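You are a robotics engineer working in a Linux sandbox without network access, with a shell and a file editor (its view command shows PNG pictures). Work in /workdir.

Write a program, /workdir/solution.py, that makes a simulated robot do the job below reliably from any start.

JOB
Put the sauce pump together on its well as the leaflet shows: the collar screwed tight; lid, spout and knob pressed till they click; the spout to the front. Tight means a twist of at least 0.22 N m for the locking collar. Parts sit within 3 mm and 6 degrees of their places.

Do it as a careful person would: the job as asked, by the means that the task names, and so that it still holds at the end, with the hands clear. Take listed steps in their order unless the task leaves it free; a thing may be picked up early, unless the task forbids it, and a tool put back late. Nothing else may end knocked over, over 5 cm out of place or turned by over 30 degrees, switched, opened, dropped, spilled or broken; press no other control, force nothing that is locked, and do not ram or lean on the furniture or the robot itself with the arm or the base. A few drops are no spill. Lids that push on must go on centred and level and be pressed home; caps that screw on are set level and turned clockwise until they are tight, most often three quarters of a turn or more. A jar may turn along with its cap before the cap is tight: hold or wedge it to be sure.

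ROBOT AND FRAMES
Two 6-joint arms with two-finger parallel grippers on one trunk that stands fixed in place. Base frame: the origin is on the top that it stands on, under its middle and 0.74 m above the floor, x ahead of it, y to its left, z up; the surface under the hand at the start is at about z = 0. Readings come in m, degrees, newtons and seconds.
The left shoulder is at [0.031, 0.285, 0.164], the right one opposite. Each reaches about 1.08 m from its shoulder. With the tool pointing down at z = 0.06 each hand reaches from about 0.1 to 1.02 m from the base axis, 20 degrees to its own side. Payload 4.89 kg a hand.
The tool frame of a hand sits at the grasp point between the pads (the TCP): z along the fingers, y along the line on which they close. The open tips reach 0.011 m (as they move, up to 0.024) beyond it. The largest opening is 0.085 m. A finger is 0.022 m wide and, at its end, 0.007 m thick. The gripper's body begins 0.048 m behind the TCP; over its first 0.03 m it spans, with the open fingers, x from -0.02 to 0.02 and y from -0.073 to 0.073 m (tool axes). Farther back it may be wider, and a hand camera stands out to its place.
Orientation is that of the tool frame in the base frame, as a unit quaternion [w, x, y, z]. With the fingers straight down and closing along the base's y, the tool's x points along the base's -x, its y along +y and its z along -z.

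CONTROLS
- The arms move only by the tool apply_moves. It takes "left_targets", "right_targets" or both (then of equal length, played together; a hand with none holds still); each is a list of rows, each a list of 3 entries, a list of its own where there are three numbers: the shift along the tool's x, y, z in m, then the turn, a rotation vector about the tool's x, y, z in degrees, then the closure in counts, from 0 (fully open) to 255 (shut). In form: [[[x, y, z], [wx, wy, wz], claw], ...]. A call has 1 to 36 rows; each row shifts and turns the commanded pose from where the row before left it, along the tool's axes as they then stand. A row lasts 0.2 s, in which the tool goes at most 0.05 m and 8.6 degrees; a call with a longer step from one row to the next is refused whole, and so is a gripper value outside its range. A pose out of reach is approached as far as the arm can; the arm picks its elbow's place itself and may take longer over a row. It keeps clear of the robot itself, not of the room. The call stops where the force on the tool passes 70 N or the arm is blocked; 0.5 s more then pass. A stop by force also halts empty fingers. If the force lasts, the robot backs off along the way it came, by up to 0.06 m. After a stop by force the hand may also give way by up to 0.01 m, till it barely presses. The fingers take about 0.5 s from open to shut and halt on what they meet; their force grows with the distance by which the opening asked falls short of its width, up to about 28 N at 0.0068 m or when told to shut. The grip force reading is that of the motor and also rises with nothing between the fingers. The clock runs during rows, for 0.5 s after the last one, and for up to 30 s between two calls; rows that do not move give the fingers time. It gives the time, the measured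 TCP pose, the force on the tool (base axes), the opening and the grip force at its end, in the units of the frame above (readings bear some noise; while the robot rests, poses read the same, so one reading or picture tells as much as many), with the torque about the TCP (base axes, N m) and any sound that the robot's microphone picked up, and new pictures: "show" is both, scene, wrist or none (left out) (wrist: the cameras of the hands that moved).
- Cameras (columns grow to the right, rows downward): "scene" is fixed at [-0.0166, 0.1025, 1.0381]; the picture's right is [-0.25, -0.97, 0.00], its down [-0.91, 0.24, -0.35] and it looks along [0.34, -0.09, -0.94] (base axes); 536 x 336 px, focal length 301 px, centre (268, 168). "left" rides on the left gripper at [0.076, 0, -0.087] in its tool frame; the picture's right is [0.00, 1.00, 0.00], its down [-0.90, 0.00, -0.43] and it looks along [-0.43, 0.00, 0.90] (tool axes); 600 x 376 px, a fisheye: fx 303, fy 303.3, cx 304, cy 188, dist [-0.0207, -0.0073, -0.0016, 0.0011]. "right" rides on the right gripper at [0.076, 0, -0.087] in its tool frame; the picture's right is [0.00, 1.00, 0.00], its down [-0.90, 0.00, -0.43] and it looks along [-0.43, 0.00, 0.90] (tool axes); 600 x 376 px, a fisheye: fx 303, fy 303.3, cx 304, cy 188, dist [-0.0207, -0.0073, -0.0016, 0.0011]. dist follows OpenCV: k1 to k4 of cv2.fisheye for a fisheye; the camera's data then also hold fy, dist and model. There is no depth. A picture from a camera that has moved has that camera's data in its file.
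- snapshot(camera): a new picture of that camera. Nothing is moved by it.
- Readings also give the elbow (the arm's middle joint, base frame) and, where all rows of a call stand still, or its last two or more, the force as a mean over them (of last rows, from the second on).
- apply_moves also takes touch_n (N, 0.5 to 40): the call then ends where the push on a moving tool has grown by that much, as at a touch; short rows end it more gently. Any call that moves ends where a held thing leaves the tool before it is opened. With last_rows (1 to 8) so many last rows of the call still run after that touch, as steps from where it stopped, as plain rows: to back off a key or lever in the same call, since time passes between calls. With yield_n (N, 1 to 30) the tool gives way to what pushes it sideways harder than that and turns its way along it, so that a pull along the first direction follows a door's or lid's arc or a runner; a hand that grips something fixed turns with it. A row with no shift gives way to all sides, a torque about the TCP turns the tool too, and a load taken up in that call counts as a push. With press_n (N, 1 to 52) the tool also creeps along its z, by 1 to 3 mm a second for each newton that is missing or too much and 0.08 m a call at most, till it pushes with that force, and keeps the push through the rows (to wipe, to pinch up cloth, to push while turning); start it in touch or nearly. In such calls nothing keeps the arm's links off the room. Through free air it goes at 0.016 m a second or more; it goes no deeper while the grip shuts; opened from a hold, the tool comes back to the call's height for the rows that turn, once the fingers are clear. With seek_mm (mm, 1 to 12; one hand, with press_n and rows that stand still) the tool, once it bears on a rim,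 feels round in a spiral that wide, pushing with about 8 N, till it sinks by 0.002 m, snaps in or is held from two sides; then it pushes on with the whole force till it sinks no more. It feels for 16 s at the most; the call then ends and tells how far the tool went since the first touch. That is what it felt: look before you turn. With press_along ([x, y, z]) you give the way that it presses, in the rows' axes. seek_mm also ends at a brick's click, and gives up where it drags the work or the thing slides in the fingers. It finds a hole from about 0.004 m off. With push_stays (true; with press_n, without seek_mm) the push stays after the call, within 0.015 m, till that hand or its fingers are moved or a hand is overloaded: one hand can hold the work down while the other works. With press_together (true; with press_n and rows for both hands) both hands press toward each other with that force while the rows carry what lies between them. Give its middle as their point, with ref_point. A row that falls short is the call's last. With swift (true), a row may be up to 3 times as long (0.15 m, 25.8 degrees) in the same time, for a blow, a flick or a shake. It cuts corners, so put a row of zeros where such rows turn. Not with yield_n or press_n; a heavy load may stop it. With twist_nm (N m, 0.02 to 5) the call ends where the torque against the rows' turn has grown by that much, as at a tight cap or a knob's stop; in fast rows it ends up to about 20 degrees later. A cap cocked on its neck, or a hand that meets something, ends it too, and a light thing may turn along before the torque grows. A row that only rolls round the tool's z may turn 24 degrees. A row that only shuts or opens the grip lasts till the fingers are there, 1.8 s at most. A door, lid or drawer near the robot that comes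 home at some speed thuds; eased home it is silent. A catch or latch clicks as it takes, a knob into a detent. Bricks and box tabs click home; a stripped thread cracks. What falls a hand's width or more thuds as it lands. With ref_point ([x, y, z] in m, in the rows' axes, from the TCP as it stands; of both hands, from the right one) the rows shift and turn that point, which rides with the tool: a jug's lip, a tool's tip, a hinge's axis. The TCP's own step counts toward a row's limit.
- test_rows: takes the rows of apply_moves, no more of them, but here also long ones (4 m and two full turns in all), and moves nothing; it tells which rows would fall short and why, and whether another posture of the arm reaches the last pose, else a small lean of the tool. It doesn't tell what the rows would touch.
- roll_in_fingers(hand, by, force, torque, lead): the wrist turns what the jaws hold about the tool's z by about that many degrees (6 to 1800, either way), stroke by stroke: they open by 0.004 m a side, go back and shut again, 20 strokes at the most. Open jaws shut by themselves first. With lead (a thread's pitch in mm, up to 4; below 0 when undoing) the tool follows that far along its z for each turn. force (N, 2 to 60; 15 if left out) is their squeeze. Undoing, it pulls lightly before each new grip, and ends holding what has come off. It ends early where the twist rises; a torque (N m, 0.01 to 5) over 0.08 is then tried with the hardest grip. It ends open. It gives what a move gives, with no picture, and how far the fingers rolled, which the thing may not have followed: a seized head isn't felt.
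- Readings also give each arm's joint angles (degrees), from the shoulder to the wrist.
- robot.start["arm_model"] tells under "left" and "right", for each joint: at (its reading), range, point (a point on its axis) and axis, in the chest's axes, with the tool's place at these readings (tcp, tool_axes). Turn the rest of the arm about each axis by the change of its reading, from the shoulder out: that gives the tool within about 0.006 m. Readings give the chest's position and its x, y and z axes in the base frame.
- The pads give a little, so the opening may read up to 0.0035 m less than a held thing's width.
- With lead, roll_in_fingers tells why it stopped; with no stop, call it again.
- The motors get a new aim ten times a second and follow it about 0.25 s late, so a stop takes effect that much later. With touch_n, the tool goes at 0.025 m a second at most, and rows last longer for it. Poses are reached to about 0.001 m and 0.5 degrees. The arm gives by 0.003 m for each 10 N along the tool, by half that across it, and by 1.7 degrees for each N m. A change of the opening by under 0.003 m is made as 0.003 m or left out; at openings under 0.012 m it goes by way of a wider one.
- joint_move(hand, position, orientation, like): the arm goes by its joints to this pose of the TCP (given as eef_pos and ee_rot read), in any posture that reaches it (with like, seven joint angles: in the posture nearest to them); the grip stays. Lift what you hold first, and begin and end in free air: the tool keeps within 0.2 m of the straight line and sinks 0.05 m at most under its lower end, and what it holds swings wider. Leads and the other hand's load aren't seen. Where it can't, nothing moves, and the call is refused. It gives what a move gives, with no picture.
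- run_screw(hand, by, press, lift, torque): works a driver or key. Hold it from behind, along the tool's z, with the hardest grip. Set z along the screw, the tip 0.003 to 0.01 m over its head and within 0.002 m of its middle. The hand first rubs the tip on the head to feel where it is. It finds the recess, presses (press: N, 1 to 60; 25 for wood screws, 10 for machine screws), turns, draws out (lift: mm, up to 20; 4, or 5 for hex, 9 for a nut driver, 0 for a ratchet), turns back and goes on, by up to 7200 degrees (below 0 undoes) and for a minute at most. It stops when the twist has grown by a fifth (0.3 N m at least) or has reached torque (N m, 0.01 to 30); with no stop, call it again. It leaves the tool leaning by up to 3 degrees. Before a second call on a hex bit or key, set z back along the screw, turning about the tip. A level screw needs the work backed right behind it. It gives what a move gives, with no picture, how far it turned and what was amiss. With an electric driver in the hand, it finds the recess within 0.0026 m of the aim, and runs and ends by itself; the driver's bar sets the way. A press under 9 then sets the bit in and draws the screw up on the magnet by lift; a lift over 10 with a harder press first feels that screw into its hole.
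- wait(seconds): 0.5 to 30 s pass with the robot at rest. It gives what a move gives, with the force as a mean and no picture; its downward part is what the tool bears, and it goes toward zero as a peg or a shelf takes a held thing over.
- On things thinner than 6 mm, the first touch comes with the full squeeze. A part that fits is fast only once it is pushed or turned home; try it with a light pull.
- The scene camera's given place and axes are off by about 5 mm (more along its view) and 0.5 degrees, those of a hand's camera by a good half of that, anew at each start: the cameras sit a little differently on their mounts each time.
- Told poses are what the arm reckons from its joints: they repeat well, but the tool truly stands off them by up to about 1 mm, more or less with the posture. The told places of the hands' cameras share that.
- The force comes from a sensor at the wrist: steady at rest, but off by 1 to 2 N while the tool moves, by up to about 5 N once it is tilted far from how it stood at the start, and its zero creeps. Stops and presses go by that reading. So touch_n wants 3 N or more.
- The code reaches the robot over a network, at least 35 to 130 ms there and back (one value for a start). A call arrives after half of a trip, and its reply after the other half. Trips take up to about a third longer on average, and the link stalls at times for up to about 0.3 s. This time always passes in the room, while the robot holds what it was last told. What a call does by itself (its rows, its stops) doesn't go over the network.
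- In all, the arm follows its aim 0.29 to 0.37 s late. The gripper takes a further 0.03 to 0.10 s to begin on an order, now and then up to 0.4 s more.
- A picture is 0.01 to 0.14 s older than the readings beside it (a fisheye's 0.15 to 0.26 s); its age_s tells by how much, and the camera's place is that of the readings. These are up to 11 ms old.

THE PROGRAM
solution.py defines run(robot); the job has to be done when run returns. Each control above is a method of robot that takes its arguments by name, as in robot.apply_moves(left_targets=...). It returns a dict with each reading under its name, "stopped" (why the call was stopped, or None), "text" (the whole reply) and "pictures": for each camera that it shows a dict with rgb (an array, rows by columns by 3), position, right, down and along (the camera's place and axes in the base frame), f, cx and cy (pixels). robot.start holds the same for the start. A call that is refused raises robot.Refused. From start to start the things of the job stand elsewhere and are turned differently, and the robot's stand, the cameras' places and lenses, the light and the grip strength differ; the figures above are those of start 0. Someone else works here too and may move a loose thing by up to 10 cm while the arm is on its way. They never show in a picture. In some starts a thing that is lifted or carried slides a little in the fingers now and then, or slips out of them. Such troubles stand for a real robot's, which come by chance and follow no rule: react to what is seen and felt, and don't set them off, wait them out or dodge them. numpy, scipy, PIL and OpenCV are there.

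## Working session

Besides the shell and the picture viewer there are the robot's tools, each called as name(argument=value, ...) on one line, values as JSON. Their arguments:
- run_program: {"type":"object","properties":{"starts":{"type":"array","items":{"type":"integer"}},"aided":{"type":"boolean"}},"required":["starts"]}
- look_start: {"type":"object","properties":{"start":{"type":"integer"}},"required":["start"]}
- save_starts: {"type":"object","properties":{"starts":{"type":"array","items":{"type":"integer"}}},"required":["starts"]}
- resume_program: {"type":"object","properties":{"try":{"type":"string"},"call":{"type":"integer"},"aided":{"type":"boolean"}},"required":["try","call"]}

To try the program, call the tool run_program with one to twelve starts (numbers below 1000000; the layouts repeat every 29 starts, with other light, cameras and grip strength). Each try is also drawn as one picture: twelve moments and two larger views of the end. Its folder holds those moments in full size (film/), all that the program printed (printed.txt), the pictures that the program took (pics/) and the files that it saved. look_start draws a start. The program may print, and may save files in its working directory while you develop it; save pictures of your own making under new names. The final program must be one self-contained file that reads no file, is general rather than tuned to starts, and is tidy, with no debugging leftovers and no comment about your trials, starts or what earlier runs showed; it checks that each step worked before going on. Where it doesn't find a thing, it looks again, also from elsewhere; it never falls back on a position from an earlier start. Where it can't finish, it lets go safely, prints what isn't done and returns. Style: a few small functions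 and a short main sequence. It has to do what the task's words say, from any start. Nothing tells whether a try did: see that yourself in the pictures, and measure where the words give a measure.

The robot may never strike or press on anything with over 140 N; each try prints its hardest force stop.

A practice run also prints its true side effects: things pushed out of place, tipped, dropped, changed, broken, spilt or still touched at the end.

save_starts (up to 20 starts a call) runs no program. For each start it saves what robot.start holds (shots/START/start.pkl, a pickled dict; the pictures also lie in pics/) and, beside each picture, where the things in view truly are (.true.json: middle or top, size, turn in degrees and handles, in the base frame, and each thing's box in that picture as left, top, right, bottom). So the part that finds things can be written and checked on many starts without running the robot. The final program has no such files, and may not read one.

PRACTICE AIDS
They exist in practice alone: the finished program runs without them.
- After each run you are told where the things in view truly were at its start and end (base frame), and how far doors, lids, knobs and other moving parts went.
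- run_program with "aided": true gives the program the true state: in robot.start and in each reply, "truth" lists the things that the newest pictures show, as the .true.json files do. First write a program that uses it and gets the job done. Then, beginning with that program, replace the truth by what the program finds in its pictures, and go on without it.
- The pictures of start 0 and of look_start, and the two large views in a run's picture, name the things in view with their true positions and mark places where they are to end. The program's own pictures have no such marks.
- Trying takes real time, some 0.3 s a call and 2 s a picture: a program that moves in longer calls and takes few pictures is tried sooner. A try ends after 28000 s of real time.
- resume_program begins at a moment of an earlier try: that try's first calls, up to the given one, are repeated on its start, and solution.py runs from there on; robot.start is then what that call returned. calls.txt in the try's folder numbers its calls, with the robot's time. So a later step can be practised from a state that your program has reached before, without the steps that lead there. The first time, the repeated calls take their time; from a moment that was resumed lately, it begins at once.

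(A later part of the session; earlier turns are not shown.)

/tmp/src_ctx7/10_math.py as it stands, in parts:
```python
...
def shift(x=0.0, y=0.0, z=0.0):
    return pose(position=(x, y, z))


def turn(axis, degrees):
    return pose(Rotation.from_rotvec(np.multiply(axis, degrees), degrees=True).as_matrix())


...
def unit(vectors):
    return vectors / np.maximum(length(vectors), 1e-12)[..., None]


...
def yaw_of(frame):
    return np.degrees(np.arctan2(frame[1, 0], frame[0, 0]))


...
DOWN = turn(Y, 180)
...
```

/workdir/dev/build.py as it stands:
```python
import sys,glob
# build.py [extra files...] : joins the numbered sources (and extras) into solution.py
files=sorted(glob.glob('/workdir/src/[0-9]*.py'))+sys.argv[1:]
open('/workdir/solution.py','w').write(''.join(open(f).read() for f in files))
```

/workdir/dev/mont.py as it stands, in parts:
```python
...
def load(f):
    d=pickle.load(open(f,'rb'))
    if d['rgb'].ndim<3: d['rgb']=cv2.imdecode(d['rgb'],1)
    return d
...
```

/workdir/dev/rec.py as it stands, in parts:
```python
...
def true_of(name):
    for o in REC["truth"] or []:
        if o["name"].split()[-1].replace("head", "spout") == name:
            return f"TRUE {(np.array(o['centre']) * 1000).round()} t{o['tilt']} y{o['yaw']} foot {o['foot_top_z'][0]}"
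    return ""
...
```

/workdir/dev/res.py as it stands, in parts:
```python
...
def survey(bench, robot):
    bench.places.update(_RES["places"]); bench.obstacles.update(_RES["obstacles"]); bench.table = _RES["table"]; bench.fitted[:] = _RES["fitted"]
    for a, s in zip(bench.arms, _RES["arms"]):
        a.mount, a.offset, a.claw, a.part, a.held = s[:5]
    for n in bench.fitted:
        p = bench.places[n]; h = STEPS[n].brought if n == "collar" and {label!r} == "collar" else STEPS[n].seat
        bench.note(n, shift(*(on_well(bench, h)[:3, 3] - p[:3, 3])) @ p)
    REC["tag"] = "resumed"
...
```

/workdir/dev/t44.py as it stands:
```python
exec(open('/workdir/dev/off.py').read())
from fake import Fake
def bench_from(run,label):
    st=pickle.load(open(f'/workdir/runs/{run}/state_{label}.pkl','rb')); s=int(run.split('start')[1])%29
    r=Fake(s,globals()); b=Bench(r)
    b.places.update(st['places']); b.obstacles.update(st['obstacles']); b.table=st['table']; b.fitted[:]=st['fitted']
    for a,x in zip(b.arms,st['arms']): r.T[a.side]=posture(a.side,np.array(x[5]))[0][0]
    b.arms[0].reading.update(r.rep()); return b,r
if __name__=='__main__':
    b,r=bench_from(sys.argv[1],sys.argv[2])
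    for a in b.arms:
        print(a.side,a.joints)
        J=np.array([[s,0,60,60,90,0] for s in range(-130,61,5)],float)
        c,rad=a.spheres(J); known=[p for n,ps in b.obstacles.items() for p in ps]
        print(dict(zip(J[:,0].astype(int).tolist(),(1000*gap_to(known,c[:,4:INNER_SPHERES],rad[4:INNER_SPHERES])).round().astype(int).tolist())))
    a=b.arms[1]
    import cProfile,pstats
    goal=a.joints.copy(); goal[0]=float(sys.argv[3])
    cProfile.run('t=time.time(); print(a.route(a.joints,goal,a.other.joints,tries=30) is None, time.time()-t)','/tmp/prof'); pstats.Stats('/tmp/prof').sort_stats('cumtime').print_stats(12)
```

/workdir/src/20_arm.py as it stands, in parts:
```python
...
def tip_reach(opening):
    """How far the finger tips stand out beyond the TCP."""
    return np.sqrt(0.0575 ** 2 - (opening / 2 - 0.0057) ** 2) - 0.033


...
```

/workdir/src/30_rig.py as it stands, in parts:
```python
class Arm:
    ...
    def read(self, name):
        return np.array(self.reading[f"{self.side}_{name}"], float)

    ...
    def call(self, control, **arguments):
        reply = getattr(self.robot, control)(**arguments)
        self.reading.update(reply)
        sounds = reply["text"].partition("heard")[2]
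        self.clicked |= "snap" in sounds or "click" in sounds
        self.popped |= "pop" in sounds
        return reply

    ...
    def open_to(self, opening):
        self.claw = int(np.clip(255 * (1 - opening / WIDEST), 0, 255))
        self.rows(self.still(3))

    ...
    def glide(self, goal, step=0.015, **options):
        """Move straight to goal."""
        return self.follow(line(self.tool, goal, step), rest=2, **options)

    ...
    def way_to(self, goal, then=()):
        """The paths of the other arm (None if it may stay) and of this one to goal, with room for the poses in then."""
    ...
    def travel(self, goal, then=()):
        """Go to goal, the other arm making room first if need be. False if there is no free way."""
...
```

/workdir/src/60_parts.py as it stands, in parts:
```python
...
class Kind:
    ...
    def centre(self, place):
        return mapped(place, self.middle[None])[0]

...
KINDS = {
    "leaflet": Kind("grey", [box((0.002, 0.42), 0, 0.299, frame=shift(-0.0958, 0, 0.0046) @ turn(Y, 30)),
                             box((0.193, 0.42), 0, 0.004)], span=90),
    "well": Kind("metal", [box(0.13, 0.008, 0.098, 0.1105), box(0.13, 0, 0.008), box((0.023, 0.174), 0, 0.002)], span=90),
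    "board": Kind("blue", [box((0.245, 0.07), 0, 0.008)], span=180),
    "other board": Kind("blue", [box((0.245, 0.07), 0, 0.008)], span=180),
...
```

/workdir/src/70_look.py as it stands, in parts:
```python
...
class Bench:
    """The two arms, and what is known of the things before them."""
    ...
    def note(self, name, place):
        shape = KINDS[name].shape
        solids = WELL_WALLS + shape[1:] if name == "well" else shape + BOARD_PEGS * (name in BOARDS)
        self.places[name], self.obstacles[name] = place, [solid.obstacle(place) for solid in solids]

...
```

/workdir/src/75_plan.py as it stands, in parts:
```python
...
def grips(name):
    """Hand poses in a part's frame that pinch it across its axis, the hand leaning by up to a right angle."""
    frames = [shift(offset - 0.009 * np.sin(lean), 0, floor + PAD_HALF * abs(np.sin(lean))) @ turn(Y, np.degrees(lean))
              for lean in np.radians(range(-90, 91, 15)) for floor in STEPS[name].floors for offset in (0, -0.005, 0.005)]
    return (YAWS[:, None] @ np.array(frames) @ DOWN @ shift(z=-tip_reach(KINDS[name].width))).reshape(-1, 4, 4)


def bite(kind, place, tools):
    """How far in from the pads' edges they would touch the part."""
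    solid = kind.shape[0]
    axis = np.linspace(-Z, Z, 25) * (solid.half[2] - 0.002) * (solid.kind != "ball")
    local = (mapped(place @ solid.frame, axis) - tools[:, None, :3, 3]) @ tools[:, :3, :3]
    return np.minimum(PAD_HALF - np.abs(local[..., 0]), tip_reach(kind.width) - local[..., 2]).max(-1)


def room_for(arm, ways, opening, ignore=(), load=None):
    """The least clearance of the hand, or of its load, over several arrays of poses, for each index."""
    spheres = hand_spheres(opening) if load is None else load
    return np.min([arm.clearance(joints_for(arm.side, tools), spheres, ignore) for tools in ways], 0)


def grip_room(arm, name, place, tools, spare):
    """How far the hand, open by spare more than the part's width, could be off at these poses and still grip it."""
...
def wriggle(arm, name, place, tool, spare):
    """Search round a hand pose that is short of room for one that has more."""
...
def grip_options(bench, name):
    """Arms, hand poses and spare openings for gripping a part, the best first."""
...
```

View /workdir/tmp/a.png

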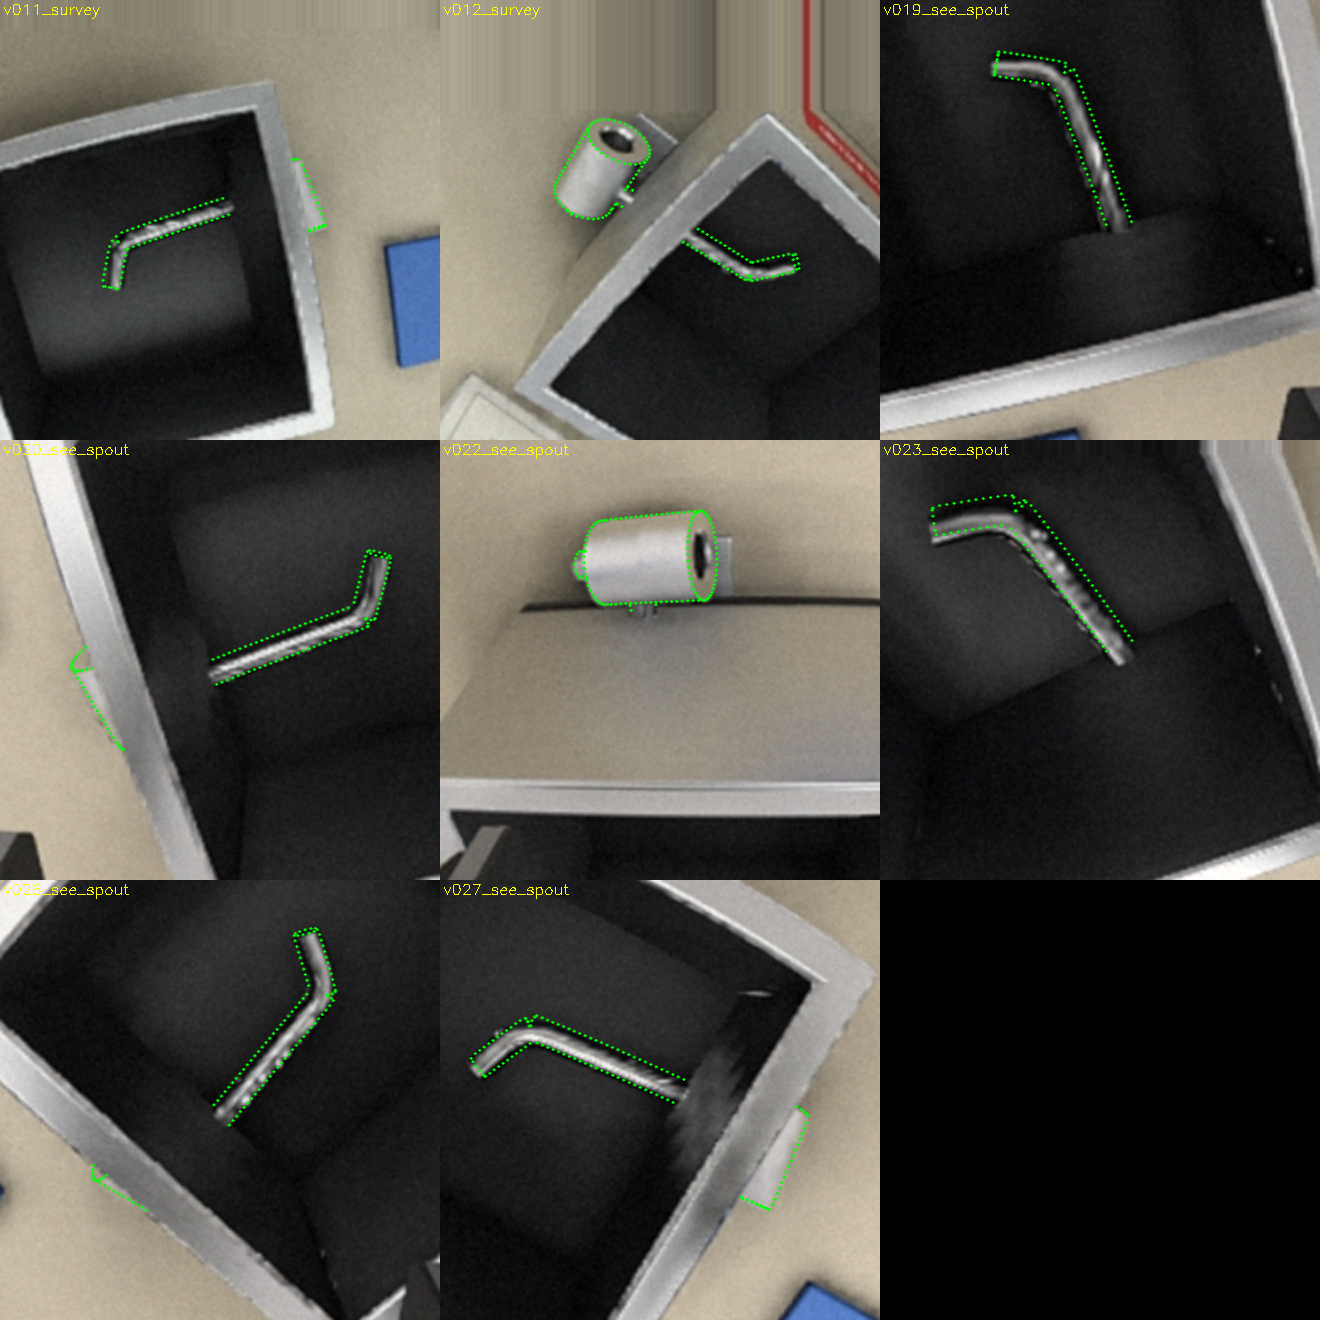

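```bash
cd /workdir; cat > dev/t64.py <<'E'
exec(open('/workdir/dev/t44.py').read().split("if __name__")[0])
b,r=bench_from('035_start20','survey')
T=pickle.load(open('/workdir/tmp/l20.pkl','rb')); b.note('spout',T)
for k,p in b.places.items(): print(k,KINDS[k].centre(p),round(yaw_of(p)))
t=time.time()
for i,(arm,tool,spare) in enumerate(grip_options(b,'spout')):
    print(arm.side,tool[:3,3],tool[:3,2],tool[:3,1],spare,grip_room(arm,'spout',T,tool[None],spare))
    if i>5: break
print(time.time()-t)
k=KINDS['spout']; tools=T@grips('spout'); tools=tools[(tools[:,2,2]<0.01)&(bite(k,T,tools)>0.003)]
for arm in b.arms:
    room=grip_room(arm,'spout',T,tools,0.008); i=room.argmax(); print(arm.side,room[i],tools[i][:3,2]); print(wriggle(arm,'spout',T,tools[i],0.008))
# end grips
for arm in b.arms:
  for lean in (10,20,30,40,50):
    for flip in (0,180):
        tool=shift(0.3255,0.1656,0.004)@turn(Z,6)@turn(X,lean)@DOWN@turn(Z,90+flip)@shift(z=-tip_reach(0.043))
        print(arm.side,lean,flip,[room_for(arm,[(shift(0,-dy,dz)@tool)[None]],0.058,('spout',))[0].round(4) for dy,dz in((0,0),(0,0.06),(0.05,0.002),(0.1,0.03))])
E
python3 dev/t64.py
```

```text
leaflet [0.588  0.374  0.1305] -6
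well [0.308  0.2498 0.049 ] 0
board [ 0.2516 -0.0111  0.0002] -90
other board [0.2698 0.5206 0.002 ] -77
lid [0.4728 0.0144 0.0163] -49
knob [ 0.1583 -0.1216  0.01  ] 0
ring [0.1727 0.194  0.0069] -1
collar [ 0.4055 -0.1308  0.0117] 0
barrel [0.1707 0.2599 0.0475] -1
plunger [0.2481 0.6087 0.0589] 0
spring [0.3915 0.3592 0.0254] -1
ball [0.1715 0.5408 0.008 ] 0
spout [0.3201 0.2085 0.0099] 97
left [0.3082 0.1502 0.0344] [-0.407   0.6424 -0.6494] [0.1547 0.7491 0.6441] 0.008 [0.001]
right [0.3082 0.1502 0.0344] [-0.407   0.6424 -0.6494] [0.1547 0.7491 0.6441] 0.008 [0.001]
left [0.3129 0.1509 0.0337] [ 0.0416  0.662  -0.7484] [-0.0048 -0.7489 -0.6627] 0.008 [0.001]
right [0.3129 0.1509 0.0337] [ 0.0416  0.662  -0.7484] [-0.0048 -0.7489 -0.6627] 0.008 [0.001]
left [0.304  0.1509 0.0335] [-0.0287  0.6457 -0.763 ] [0.0064 0.7635 0.6458] 0.008 [0.0009]
right [0.304  0.1509 0.0335] [-0.0287  0.6457 -0.763 ] [0.0064 0.7635 0.6458] 0.008 [0.0009]
right [0.3117 0.1498 0.0339] [-0.4657  0.5058 -0.7262] [ 0.0067 -0.8186 -0.5744] 0.008 [0.0007]
2.154921531677246
left -0.00308108003133872 [-0.2395  0.6362 -0.7334]
(np.float64(0.0009702656549635653), array([[ 0.9991, -0.0048,  0.0416,  0.3129],
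       [-0.0312, -0.7489,  0.662 ,  0.1509],
       [ 0.028 , -0.6627, -0.7484,  0.0337],
       [ 0.    ,  0.    ,  0.    ,  1.    ]]))
right -0.00308108003133872 [-0.2395  0.6362 -0.7334]
(np.float64(0.0009702656549634681), array([[ 0.9991, -0.0048,  0.0416,  0.3129],
       [-0.0312, -0.7489,  0.662 ,  0.1509],
       [ 0.028 , -0.6627, -0.7484,  0.0337],
       [ 0.    ,  0.    ,  0.    ,  1.    ]]))
left 10 0 [np.float64(0.0052), np.float64(0.0054), np.float64(0.0056), np.float64(0.025)]
left 10 180 [np.float64(0.0052), np.float64(0.0054), np.float64(0.0056), np.float64(0.025)]
left 20 0 [np.float64(0.0036), np.float64(0.0068), np.float64(0.0047), np.float64(0.025)]
left 20 180 [np.float64(0.0036), np.float64(0.0068), np.float64(0.0047), np.float64(0.025)]
left 30 0 [np.float64(0.0019), np.float64(0.0084), np.float64(0.0039), np.float64(0.025)]
left 30 180 [np.float64(0.0019), np.float64(0.0084), np.float64(0.0039), np.float64(0.025)]
left 40 0 [np.float64(0.0001), np.float64(0.0101), np.float64(0.0021), np.float64(0.025)]
left 40 180 [np.float64(0.0001), np.float64(0.0101), np.float64(0.0021), np.float64(0.025)]
left 50 0 [np.float64(-0.0016), np.float64(0.0118), np.float64(0.0004), np.float64(0.0249)]
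left 50 180 [np.float64(-0.006), np.float64(0.0118), np.float64(-0.004), np.float64(0.024)]
right 10 0 [np.float64(0.0052), np.float64(0.0054), np.float64(0.0056), np.float64(0.025)]
right 10 180 [np.float64(0.0052), np.float64(0.0054), np.float64(0.0056), np.float64(0.025)]
right 20 0 [np.float64(0.0036), np.float64(0.0068), np.float64(0.0047), np.float64(0.025)]
right 20 180 [np.float64(0.0036), np.float64(0.0068), np.float64(0.0047), np.float64(0.025)]
right 30 0 [np.float64(0.0019), np.float64(0.0084), np.float64(0.0039), np.float64(0.025)]
right 30 180 [np.float64(0.0019), np.float64(0.0084), np.float64(0.0039), np.float64(0.025)]
right 40 0 [np.float64(0.0001), np.float64(0.0101), np.float64(0.0021), np.float64(0.025)]
right 40 180 [np.float64(0.0001), np.float64(0.0101), np.float64(0.0021), np.float64(0.025)]
right 50 0 [np.float64(-0.0016), np.float64(0.0118), np.float64(0.0004), np.float64(0.0249)]
right 50 180 [np.float64(-0.006), np.float64(0.0118), np.float64(-0.004), np.float64(0.024)]
```

```bash
cd /workdir; python3 - <<'E'
import pickle
T=pickle.load(open('/workdir/tmp/l20.pkl','rb'))
open('/workdir/tmp/x20.py','w').write(f'''
def run(robot):
    bench = Bench(robot); survey(bench, robot)
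    T = np.array({T.tolist()}); bench.note("spout", T); kind = KINDS["spout"]
    arm, tool, spare = next(o for o in grip_options(bench, "spout") if abs(o[1][0, 2]) < 0.1 and o[0].way_to(shift(z=0.06) @ o[1], [o[1]]) is not None)
    print(arm.side, tool[:3, 2], spare)
    arm.travel(shift(z=0.06) @ tool, [tool]); arm.open_to(kind.width + spare); arm.glide(shift(z=0.06) @ tool)
    r = arm.glide(tool, 0.005, touch_n=6); print("down", r["stopped"], (arm.tool - tool)[:3, 3])
    arm.open_to(0); print("opening", arm.opening, arm.read("force"))
    way = -unit(T[:3, 0] * (1, 1, 0))
    for i in range(12):
        r = arm.glide(shift(*way * 0.01 + 0.0012 * Z) @ arm.tool, 0.002, touch_n=12)
        s = arm.call("snapshot", camera=arm.side)
        print(i, bool(r["stopped"]), (arm.tool[:3, 3] * 1000).round(1), arm.read("force"), round(arm.opening, 4), true_of("spout"))
''')
E
python3 dev/res.py 035_start20 survey tmp/x20.py
```

```text
call 34 []
```

resume_program(try="035_start20", call=34, aided=true)

```text
start 20: the program ran to its end; ended at 174 s after 29 calls; force stops 1, the hardest at 70 N; side effects: none; picture: runs/043_start20/film.png
truly, at the start (base frame, m): pump barrel middle [0.171, 0.26, 0.048], turned 49.0 degrees; valve ball middle [0.172, 0.542, 0.008], turned 169.0 degrees; pump spring middle [0.391, 0.359, 0.025], turned -13.0 degrees; pump plunger middle [0.25, 0.608, 0.061], turned -77.0 degrees; portion ring middle [0.173, 0.194, 0.008], turned 147.0 degrees; well lid middle [0.474, 0.014, 0.017], turned 130.0 degrees; locking collar middle [0.404, -0.129, 0.013], turned 150.0 degrees; spout head middle [0.32, 0.208, 0.015], turned 16.0 degrees; pump knob middle [0.157, -0.121, 0.013], turned -27.0 degrees; leaflet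 middle [0.589, 0.375, 0.133], turned -96.0 degrees; drying board middle [0.27, 0.52, 0.012], turned -77.0 degrees; drying board middle [0.253, -0.01, 0.011], turned -90.0 degrees
truly, at the end (base frame, m): pump barrel middle [0.171, 0.26, 0.048], turned 49.0 degrees; pump spring middle [0.391, 0.359, 0.025], turned -13.0 degrees; pump plunger middle [0.25, 0.608, 0.061], turned -77.0 degrees; portion ring middle [0.173, 0.194, 0.008], turned 147.0 degrees; well lid middle [0.474, 0.014, 0.017], turned 130.0 degrees; locking collar middle [0.404, -0.129, 0.013], turned 150.0 degrees; spout head middle [0.32, 0.208, 0.015], turned 16.0 degrees; pump knob middle [0.157, -0.121, 0.013], turned -27.0 degrees; drying board middle [0.253, -0.01, 0.011], turned -90.0 degrees; leaflet middle [0.589, 0.375, 0.133], turned -96.0 degrees
left [ 0.0416  0.662  -0.7484] 0.008
down stopped in row 2 (left hand): the force on the tool changed by as much as was asked; the commanded pose now lies on the row's line, as far along as the tool got [-0.0002  0.0024  0.0662]
opening 0.0 [-0.5  1.5  0.5]
0 False [314.  144.4 101.6] [-0.4  1.5  0.5] 0.0 TRUE [320. 208.  15.] t102 y16.0 foot -0.005
1 False [315.4 133.7 102.7] [-0.4  1.6  0. ] 0.0 TRUE [320. 208.  15.] t102 y16.0 foot -0.005
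2 False [316.6 124.6 103.3] [-0.2  1.6  0.4] 0.0 TRUE [320. 208.  15.] t102 y16.0 foot -0.005
3 False [318.3 113.6 104.7] [-0.3  1.6  0.3] 0.0 TRUE [320. 208.  15.] t102 y16.0 foot -0.005
4 False [319.5 103.4 105.9] [-0.4  1.4  0.2] 0.0 TRUE [320. 208.  15.] t102 y16.0 foot -0.005
5 False [321.3  93.7 107.5] [-0.2  1.8 -0.1] 0.0 TRUE [320. 208.  15.] t102 y16.0 foot -0.005
6 False [322.1  83.7 108.4] [-0.6  1.6  0.1] 0.0 TRUE [320. 208.  15.] t102 y16.0 foot -0.005
7 False [323.9  73.4 109.6] [-0.3  1.7  0.5] 0.0 TRUE [320. 208.  15.] t102 y16.0 foot -0.005
8 False [325.3  62.5 110.3] [-0.5  1.6  0.5] 0.0 TRUE [320. 208.  15.] t102 y16.0 foot -0.005
9 False [326.5  52.4 112.1] [-0.6  1.9  0.2] 0.0 TRUE [320. 208.  15.] t102 y16.0 foot -0.005
10 False [328.2  42.8 112.9] [-0.1  1.9 -0.1] 0.0 TRUE [320. 208.  15.] t102 y16.0 foot -0.005
11 False [329.8  32.5 114.1] [-0.6  1.9  0.4] 0.0 TRUE [320. 208.  15.] t102 y16.0 foot -0.005
```

```bash
cd /workdir; ls; wc -l src/*.py
```

```text
dev
pics
runs
shots
solution.py
src
start0
tmp
   81 src/10_math.py
  113 src/20_arm.py
  186 src/30_rig.py
  102 src/40_view.py
  210 src/50_shape.py
   67 src/60_parts.py
  155 src/65_find.py
  204 src/70_look.py
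  110 src/75_plan.py
  180 src/80_handle.py
  249 src/85_job.py
 1657 total
```

```bash
cd /workdir; cat src/10_math.py src/20_arm.py src/30_rig.py
```

```text
import collections
import contextlib
import functools
import itertools

import cv2
import numpy as np
from scipy.ndimage import distance_transform_edt
from scipy.spatial.transform import Rotation

X, Y, Z = np.eye(3)
SIDES = ("left", "right")


class Trouble(Exception):
    """A step did not go as planned."""


# ---------------------------------------------------------------- poses (4 x 4 matrices)

def pose(rotation=np.eye(3), position=(0, 0, 0)):
    result = np.eye(4)
    result[:3, :3], result[:3, 3] = rotation, position
    return result


def shift(x=0.0, y=0.0, z=0.0):
    return pose(position=(x, y, z))


def turn(axis, degrees):
    return pose(Rotation.from_rotvec(np.multiply(axis, degrees), degrees=True).as_matrix())


def nudge(step):
    """The pose of a shift (m) and a rotation vector (radians)."""
    return pose(cv2.Rodrigues(np.asarray(step[3:], float))[0], step[:3])


def inverse(frame):
    return pose(frame[:3, :3].T, -frame[:3, :3].T @ frame[:3, 3])


def mapped(frame, points):
    return points @ np.swapaxes(frame[..., :3, :3], -1, -2) + frame[..., None, :3, 3]


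def length(vectors):
    return np.sqrt(dot(vectors, vectors))


def dot(a, b):
    return np.einsum("...i,...i->...", a, b)


def unit(vectors):
    return vectors / np.maximum(length(vectors), 1e-12)[..., None]


def rotation_between(a, b):
    """The rotation vector (degrees, in a's axes) that turns pose a to pose b."""
    return Rotation.from_matrix(a[:3, :3].T @ b[:3, :3]).as_rotvec(degrees=True)


def tilt_of(frame):
    return np.degrees(np.arccos(np.clip(frame[2, 2], -1, 1)))


def yaw_of(frame):
    return np.degrees(np.arctan2(frame[1, 0], frame[0, 0]))


def line(a, b, step=0.04, angle=7.0):
    """Poses on the straight way from a (left out) to b."""
    offset, rotation = b[:3, 3] - a[:3, 3], rotation_between(a, b)
    count = int(max(1, np.ceil(length(offset) / step), np.ceil(length(rotation) / angle)))
    return [shift(*offset * part) @ a @ turn(rotation, part) for part in np.arange(1, count + 1) / count]


DOWN = turn(Y, 180)
YAWS = np.array([turn(Z, yaw) for yaw in range(0, 360, 15)])


# ---------------------------------------------------------------- the arms and what they must keep clear of

MIRROR = {"right": np.ones(4), "left": np.array([1.0, -1, 1, 1])}
SHOULDER = np.array([0.06, -0.42, 0.164])
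UPPER_ARM, FOREARM, WRIST_SIDE, WRIST_LINK, HAND = 0.425, 0.392, 0.134, 0.1, 0.242
JOINT_RANGE = np.array([[-165, -90, 10, -60, 14, -168], [165, 105, 160, 268, 166, 168]])
WIDEST, ROOMY = 0.085, 0.025


def joints_for(side, tools):
    """Joint angles (degrees) for tool poses, NaN where they are out of reach. The left arm mirrors the right."""
    tools = np.asarray(tools) * np.outer(MIRROR[side], MIRROR[side])
    tool_x, tool_z = tools[..., :3, 0], tools[..., :3, 2]
    wrist = tools[..., :3, 3] - HAND * tool_z - SHOULDER
    with np.errstate(invalid="ignore", divide="ignore"):
        swing = np.arctan2(wrist[..., 1], wrist[..., 0]) - np.arcsin(WRIST_SIDE / length(wrist[..., :2]))
        ahead = np.stack([np.cos(swing), np.sin(swing), 0 * swing], -1)
        aside = np.cross(Z, ahead)
        link = unit(np.cross(tool_z, aside))
        forward, upward = dot(wrist - WRIST_LINK * link, ahead), (wrist - WRIST_LINK * link)[..., 2]
        elbow = np.arccos((forward ** 2 + upward ** 2 - UPPER_ARM ** 2 - FOREARM ** 2) / (2 * UPPER_ARM * FOREARM))
        lift = np.arctan2(forward, upward) - np.arctan2(FOREARM * np.sin(elbow), UPPER_ARM + FOREARM * np.cos(elbow))
        pitch = lift + elbow + np.arctan2(link[..., 2], dot(link, ahead))
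        roll = np.arctan2(dot(np.cross(-link, tool_x), tool_z), dot(-link, tool_x))
        angles = np.degrees(np.stack([swing, lift, elbow, pitch, np.arccos(dot(tool_z, aside)), roll], -1))
        within = ((angles >= JOINT_RANGE[0]) & (angles <= JOINT_RANGE[1])).all(-1, keepdims=True)
    return np.where(within, angles, np.nan)


def posture(side, joints):
    """Tool poses and the centres of the spheres that wrap the arm's links, for rows of joint angles."""
    swing, lift, elbow, pitch, bend, roll = np.radians(np.atleast_2d(joints)).T[..., None]
    ahead = np.cos(swing) * X + np.sin(swing) * Y
    aside = np.cross(Z, ahead)
    upper, fore, link = (np.sin(a) * ahead + np.cos(a) * Z for a in (lift, lift + elbow, lift + elbow - pitch + np.pi / 2))
    tool_z = np.cos(bend) * aside + np.sin(bend) * np.cross(aside, link)
    tool_x = -np.cos(roll) * link - np.sin(roll) * np.cross(tool_z, link)
    base = SHOULDER + 0 * ahead
    knee = base + UPPER_ARM * upper
    first = knee + FOREARM * fore
    second = first + WRIST_SIDE * aside
    third = second + WRIST_LINK * link
    ends = [(base - 0.12 * Z, base + 0.02 * Z), (base, base + 0.16 * aside), (base + 0.138 * aside, knee + 0.138 * aside),
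            (knee + 0.16 * aside, knee), (knee, first), (first - 0.015 * aside, second),
            (second - 0.02 * link, third), (third - 0.02 * tool_z, third + 0.11 * tool_z)]
    centres = np.concatenate([np.linspace(a, b, count, axis=1) for (a, b), count in zip(ends, LINK_SPHERES)], 1)
    tools = np.tile(np.eye(4), (len(base), 1, 1))
    tools[:, :3] = np.stack([tool_x, np.cross(tool_z, tool_x), tool_z, third + HAND * tool_z], -1)
    return tools * np.outer(MIRROR[side], MIRROR[side]), centres * MIRROR[side][:3]


LINK_SPHERES = (4, 6, 11, 5, 10, 5, 4, 5)
LINK_RADII = np.repeat((0.072, 0.066, 0.086, 0.07, 0.056, 0.05, 0.05, 0.046), LINK_SPHERES)
INNER_SPHERES, OUTER_SPHERES = sum(LINK_SPHERES[:3]), sum(LINK_SPHERES[:6])


def tip_reach(opening):
    """How far the finger tips stand out beyond the TCP."""
    return np.sqrt(0.0575 ** 2 - (opening / 2 - 0.0057) ** 2) - 0.033


def hand_spheres(opening):
    """Spheres (x, y, z, radius in the tool frame) that wrap the fingers, their links, the palm and, last, what is bolted on."""
    half, tip = opening / 2, tip_reach(opening)
    crank = np.radians(33) - np.arcsin((half - 0.0057) / 0.0575)
    knuckle = (0.0306 + 0.032 * np.cos(crank), 0.032 * np.sin(crank) - 0.083)
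    chains = [((half + 0.0035, tip - 0.0035), (half + 0.0035, tip - 0.0035), 1, 0.0035, (-0.008, 0, 0.008)),
              ((half + 0.0068, tip - 0.012), (half + 0.0068, tip - 0.034), 4, 0.0068, (-0.0055, 0.0055)),
              ((half + 0.009, tip - 0.043), (0.018, -0.06), 3, 0.008, (-0.01, 0.01)),
              ((half + 0.026, tip - 0.0485), knuckle, 8, 0.006, (-0.0095, 0.0095)),
              ((0.007, -0.066), (0.028, -0.082), 2, 0.018, (0,))]
    gripper = [(x, side * y, z, radius) for first, last, count, radius, offsets in chains
               for y, z in np.linspace(first, last, count) for x in offsets for side in (1, -1)]
    return np.array(gripper + [(0, 0, -0.1, 0.03), (0.083, 0, -0.1, 0.025), (0.052, 0, -0.116, 0.016), (-0.043, 0, -0.099, 0.02)])


def block(frame, half_x, half_y, half_z, corner=0.0):
    """An obstacle: a box round the frame's origin, its upright edges rounded by corner."""
    return inverse(frame), np.array([half_x - corner, half_y - corner]), half_z, corner


def distance_to(obstacle, points):
    to_local, half, half_z, corner = obstacle
    local = np.abs(points @ to_local[:3, :3].T + to_local[:3, 3])
    flat = local[..., :2] - half
    both = np.stack([length(np.maximum(flat, 0)) + np.minimum(flat.max(-1), 0) - corner, local[..., 2] - half_z], -1)
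    return length(np.maximum(both, 0)) + np.minimum(both.max(-1), 0)


def gap_to(obstacles, centres, radii):
    """For each row of spheres, the least gap to the obstacles, or ROOMY if that is less."""
    gaps, middle = np.full(len(centres), ROOMY), centres.mean(0)
    reach = length(centres - middle).max(0) + radii + ROOMY
    for obstacle in obstacles:
        near = distance_to(obstacle, middle) < reach
        if near.any():
            gaps = np.minimum(gaps, (distance_to(obstacle, centres[:, near]) - radii[near]).min(-1))
    return gaps


def gap_between(centres, radii, other_centres, other_radii):
    square = dot(centres, centres)[..., None] + dot(other_centres, other_centres)[..., None, :]
    square = square - 2 * centres @ np.swapaxes(other_centres, -1, -2)
    return (np.sqrt(np.maximum(square, 0)) - radii[:, None] - other_radii).min((-1, -2))


MAST = [block(shift(z=0.05), 0.055, 0.055, 0.06, 0.055), block(shift(-0.035, 0, 0.12), 0.1, 0.028, 0.025),
        block(shift(-0.078, 0, 0.46) @ turn(Y, -13), 0.035, 0.035, 0.37, 0.035), block(shift(-0.12, 0, 0.89), 0.09, 0.1, 0.1)]
FEET = {side: block(shift(*SHOULDER * MIRROR[side][:3] - 0.04 * Z), 0.08, 0.08, 0.13, 0.08) for side in SIDES}
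PARKS = np.array([[swing, lift, elbow, lift + elbow, 90, 0] for swing in range(-90, 61, 15)
                  for lift, elbow in ((-15, 100), (-25, 70), (-45, 115), (15, 65))])


class Arm:
    """One arm: its readings, what it holds, and moves that keep clear of the room and of the other arm."""

    def __init__(self, robot, side, reading, obstacles):
        self.robot, self.side, self.reading, self.obstacles = robot, side, reading, obstacles
        self.other, self.claw, self.clicked, self.popped = None, 0, False, False
        self.part, self.held = None, None
        self.mount, self.offset = np.eye(4), np.eye(4)

    def read(self, name):
        return np.array(self.reading[f"{self.side}_{name}"], float)

    @property
    def tool(self):
        return self.offset @ pose(Rotation.from_quat(np.roll(self.read("ee_rot"), -1)).as_matrix(), self.read("eef_pos"))

    @property
    def joints(self):
        return np.delete(self.read("joint angles"), 2)

    @property
    def roll(self):
        """The angle of the last joint about the tool's z."""
        return self.joints[5] * MIRROR[self.side][1]

    @property
    def opening(self):
        return float(np.clip(self.read("opening"), 0, WIDEST))

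    def spheres(self, joints, hand=None, load=True):
        """Centres and radii of all spheres of the arm; hand replaces those of the gripper and its load."""
        if hand is None:
            hand = hand_spheres(self.opening)
            if load and self.part:
                hand = np.vstack([hand, KINDS[self.part].wrapped(self.held)])
        tools, links = posture(self.side, joints)
        return np.concatenate([links, mapped(tools, hand[:, :3])], 1), np.r_[LINK_RADII, hand[:, 3]]

    def clearance(self, joints, hand=None, ignore=(), slim=0.0):
        """For each row of joint angles, the least gap to the room and the arm itself; -1 if out of reach.
        The outer links have to keep 0.02 m over the table. The shoulder and upper arm count as thinner by slim."""
        joints = np.atleast_2d(joints)
        gaps, valid = np.full(len(joints), -1.0), ~np.isnan(joints[:, 0])
        if valid.any():
            centres, radii = self.spheres(joints[valid], hand)
            radii[:INNER_SPHERES] -= slim
            known = [part for name, parts in self.obstacles.items() if name not in ignore for part in parts]
            inner, forearm = slice(INNER_SPHERES), slice(INNER_SPHERES, OUTER_SPHERES - 5)
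            outer, gripper, moving = slice(OUTER_SPHERES, None), slice(len(LINK_RADII), None), slice(LINK_SPHERES[0], None)
            gaps[valid] = np.min([gap_between(centres[:, outer], radii[outer], centres[:, inner], radii[inner]),
                                  gap_between(centres[:, gripper], radii[gripper], centres[:, forearm], radii[forearm]),
                                  gap_to([*MAST, FEET[self.other.side], *known], centres[:, moving], radii[moving]),
                                  (centres[..., 2] - radii)[:, INNER_SPHERES:len(LINK_RADII)].min(1) - 0.02], 0)
        return gaps

    def gap_to_other(self, joints, other_joints):
        return gap_between(*self.spheres(joints), *self.other.spheres(other_joints)) - 0.012

    def detours(self, start, goal, tries):
        """Ways (rows of joint angles) from start to goal: the straight one, higher ones, then some by chance."""
        def raised(joints, height):
            tool = posture(self.side, joints)[0][0]
            return joints_for(self.side, shift(z=max(height - tool[2, 3], 0.03)) @ tool)

        rng, options = np.random.default_rng(0), [[]]
        for height in (0.2, 0.28, 0.36, 0.46):
            options += [[raised(start, height)], [raised(goal, height)], [raised(start, height), raised(goal, height)]]
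        for _ in range(tries):
            middle = np.clip((start + goal) / 2 + rng.normal(size=6) * (30, 20, 25, 20, 10, 40), *JOINT_RANGE)
            options += [[middle], [raised(start, 0.3), middle, raised(goal, 0.3)]]
        for corners in ([start, *vias, goal] for vias in options if not np.isnan(vias).any()):
            yield np.vstack([np.linspace(a, b, 2 + int(np.abs((b - a) / (1.5, 1.5, 2, 3, 3, 6)).max()))
                             for a, b in zip(corners, corners[1:])])

    def grade(self, path, other_joints):
        """0 if a way is blocked, else up to 4 for keeping high and having room to spare. The inner links need the least room."""
        gaps = np.minimum(self.clearance(path, slim=0.0045), self.gap_to_other(path, other_joints))
        hand = self.spheres(path)[0][:, len(LINK_RADII):]
        lows, away = hand[..., 2].min(1), hand.mean(1)[:, None] - hand.mean(1)[[0, -1]]
        needed = (gaps[[0, -1]] - 0.002 + 0.1 * length(away)).min(1)
        high = (lows > np.minimum((lows[[0, -1]] - 0.02 + 1.5 * length(away[..., :2])).min(1), 0.125)).all()
        return (gaps >= np.minimum(needed, 0.006)).all() * (1 + 2 * high + (gaps >= np.minimum(needed, 0.018)).all())

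    def route(self, start, goal, other_joints, tries=0):
        """Joint angles along the best way from start to goal, or None. Each way is first judged by a few of its rows."""
        best, best_grade = None, 0
        for count, path in enumerate(self.detours(start, goal, tries)):
            if best_grade == 4 or (best_grade and count > 12):
                break
            if self.grade(path[np.r_[:len(path):8, -1]], other_joints) > best_grade:
                best_grade, best = max((best_grade, best), (self.grade(path, other_joints), path), key=lambda way: way[0])
        return best

    def call(self, control, **arguments):
        reply = getattr(self.robot, control)(**arguments)
        self.reading.update(reply)
        sounds = reply["text"].partition("heard")[2]
        self.clicked |= "snap" in sounds or "click" in sounds
        self.popped |= "pop" in sounds
        return reply

    def rows(self, rows, **options):
        return self.call("apply_moves", **{f"{self.side}_targets": rows}, **options)

    def still(self, count):
        return [[[0, 0, 0], [0, 0, 0], self.claw]] * count

    def open_to(self, opening):
        self.claw = int(np.clip(255 * (1 - opening / WIDEST), 0, 255))
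        self.rows(self.still(3))

    def follow(self, poses, rest=0, **options):
        """Move through the poses; returns the reply of the last call."""
        poses = [self.tool] + list(poses)
        rows = [[(inverse(a) @ b)[:3, 3].tolist(), rotation_between(a, b).tolist(), self.claw] for a, b in zip(poses, poses[1:])]
        rows += self.still(rest)
        for first in range(0, len(rows), 36):
            reply = self.rows(rows[first:first + 36], **options)
            if reply["stopped"]:
                break
        return reply

    def glide(self, goal, step=0.015, **options):
        """Move straight to goal."""
        return self.follow(line(self.tool, goal, step), rest=2, **options)

    def rise(self, height, step=0.015, **options):
        """Move straight up, or down if height is below 0."""
        return self.glide(shift(z=height) @ self.tool, step, **options)

    def roll_to(self, angle, lead=0.0, **options):
        """Turn the hand about its own axis, going along it by lead for each full turn."""
        by = angle - self.roll
        count = 1 + int(abs(by) / (8 if lead else 15))
        return self.rows([[[0, 0, lead * by / count / 360], [0, 0, by / count], self.claw]] * count + self.still(2), **options)

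    def run_path(self, path, goal=None):
        tools = list(posture(self.side, path)[0])
        poses = [self.tool]
        for tool, after in zip(tools[1:-1], tools[2:]):
            if len(line(poses[-1], after)) > 1:
                poses += line(poses[-1], tool)
        poses += line(poses[-1], tools[-1] if goal is None else goal)
        reply = self.follow(poses[1:], rest=2)
        if reply["stopped"] or length(self.tool[:3, 3] - poses[-1][:3, 3]) > 0.01:
            raise Trouble(f"the {self.side} arm did not get through: {reply['stopped']}")

    def parks(self):
        """Free postures in which the empty arm may wait, the nearest first."""
        parks = PARKS + (0, 0, 0, 0, 0, self.joints[5])
        parks = parks[(np.minimum(self.clearance(parks), self.gap_to_other(parks, self.other.joints)) > 0.008) & (self.part is None)]
        return list(parks[np.argsort(np.abs(parks - self.joints) @ (3, 1, 1, 0, 0, 0))])

    def make_room(self):
        """Go and wait elsewhere if the arm stands where something is going to be."""
        if self.clearance(self.joints)[0] < 0.004:
            for park in self.parks():
                path = self.route(self.joints, park, self.other.joints)
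                if path is not None:
                    return self.run_path(path)

    def way_to(self, goal, then=()):
        """The paths of the other arm (None if it may stay) and of this one to goal, with room for the poses in then."""
        wanted = joints_for(self.side, [goal, *then])
        if np.isnan(wanted[0, 0]):
            return None
        wanted, here = wanted[~np.isnan(wanted[:, 0])], self.other.joints
        stands = (there for there in [here, *self.other.parks()] if self.gap_to_other(wanted, there).min() > 0.008)
        for attempt, there in enumerate(itertools.islice(stands, 7)):
            aside = None if there is here else self.other.route(here, there, self.joints, tries=10)
            path = self.route(self.joints, wanted[0], there, tries=10 + 10 * attempt) if there is here or aside is not None else None
            if path is not None:
                return aside, path
        return None

    def travel(self, goal, then=()):
        """Go to goal, the other arm making room first if need be. False if there is no free way."""
        way = self.way_to(goal, then)
        if way is None:
            return False
        if way[0] is not None:
            self.other.run_path(way[0])
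        self.run_path(way[1], goal)
        return True
```

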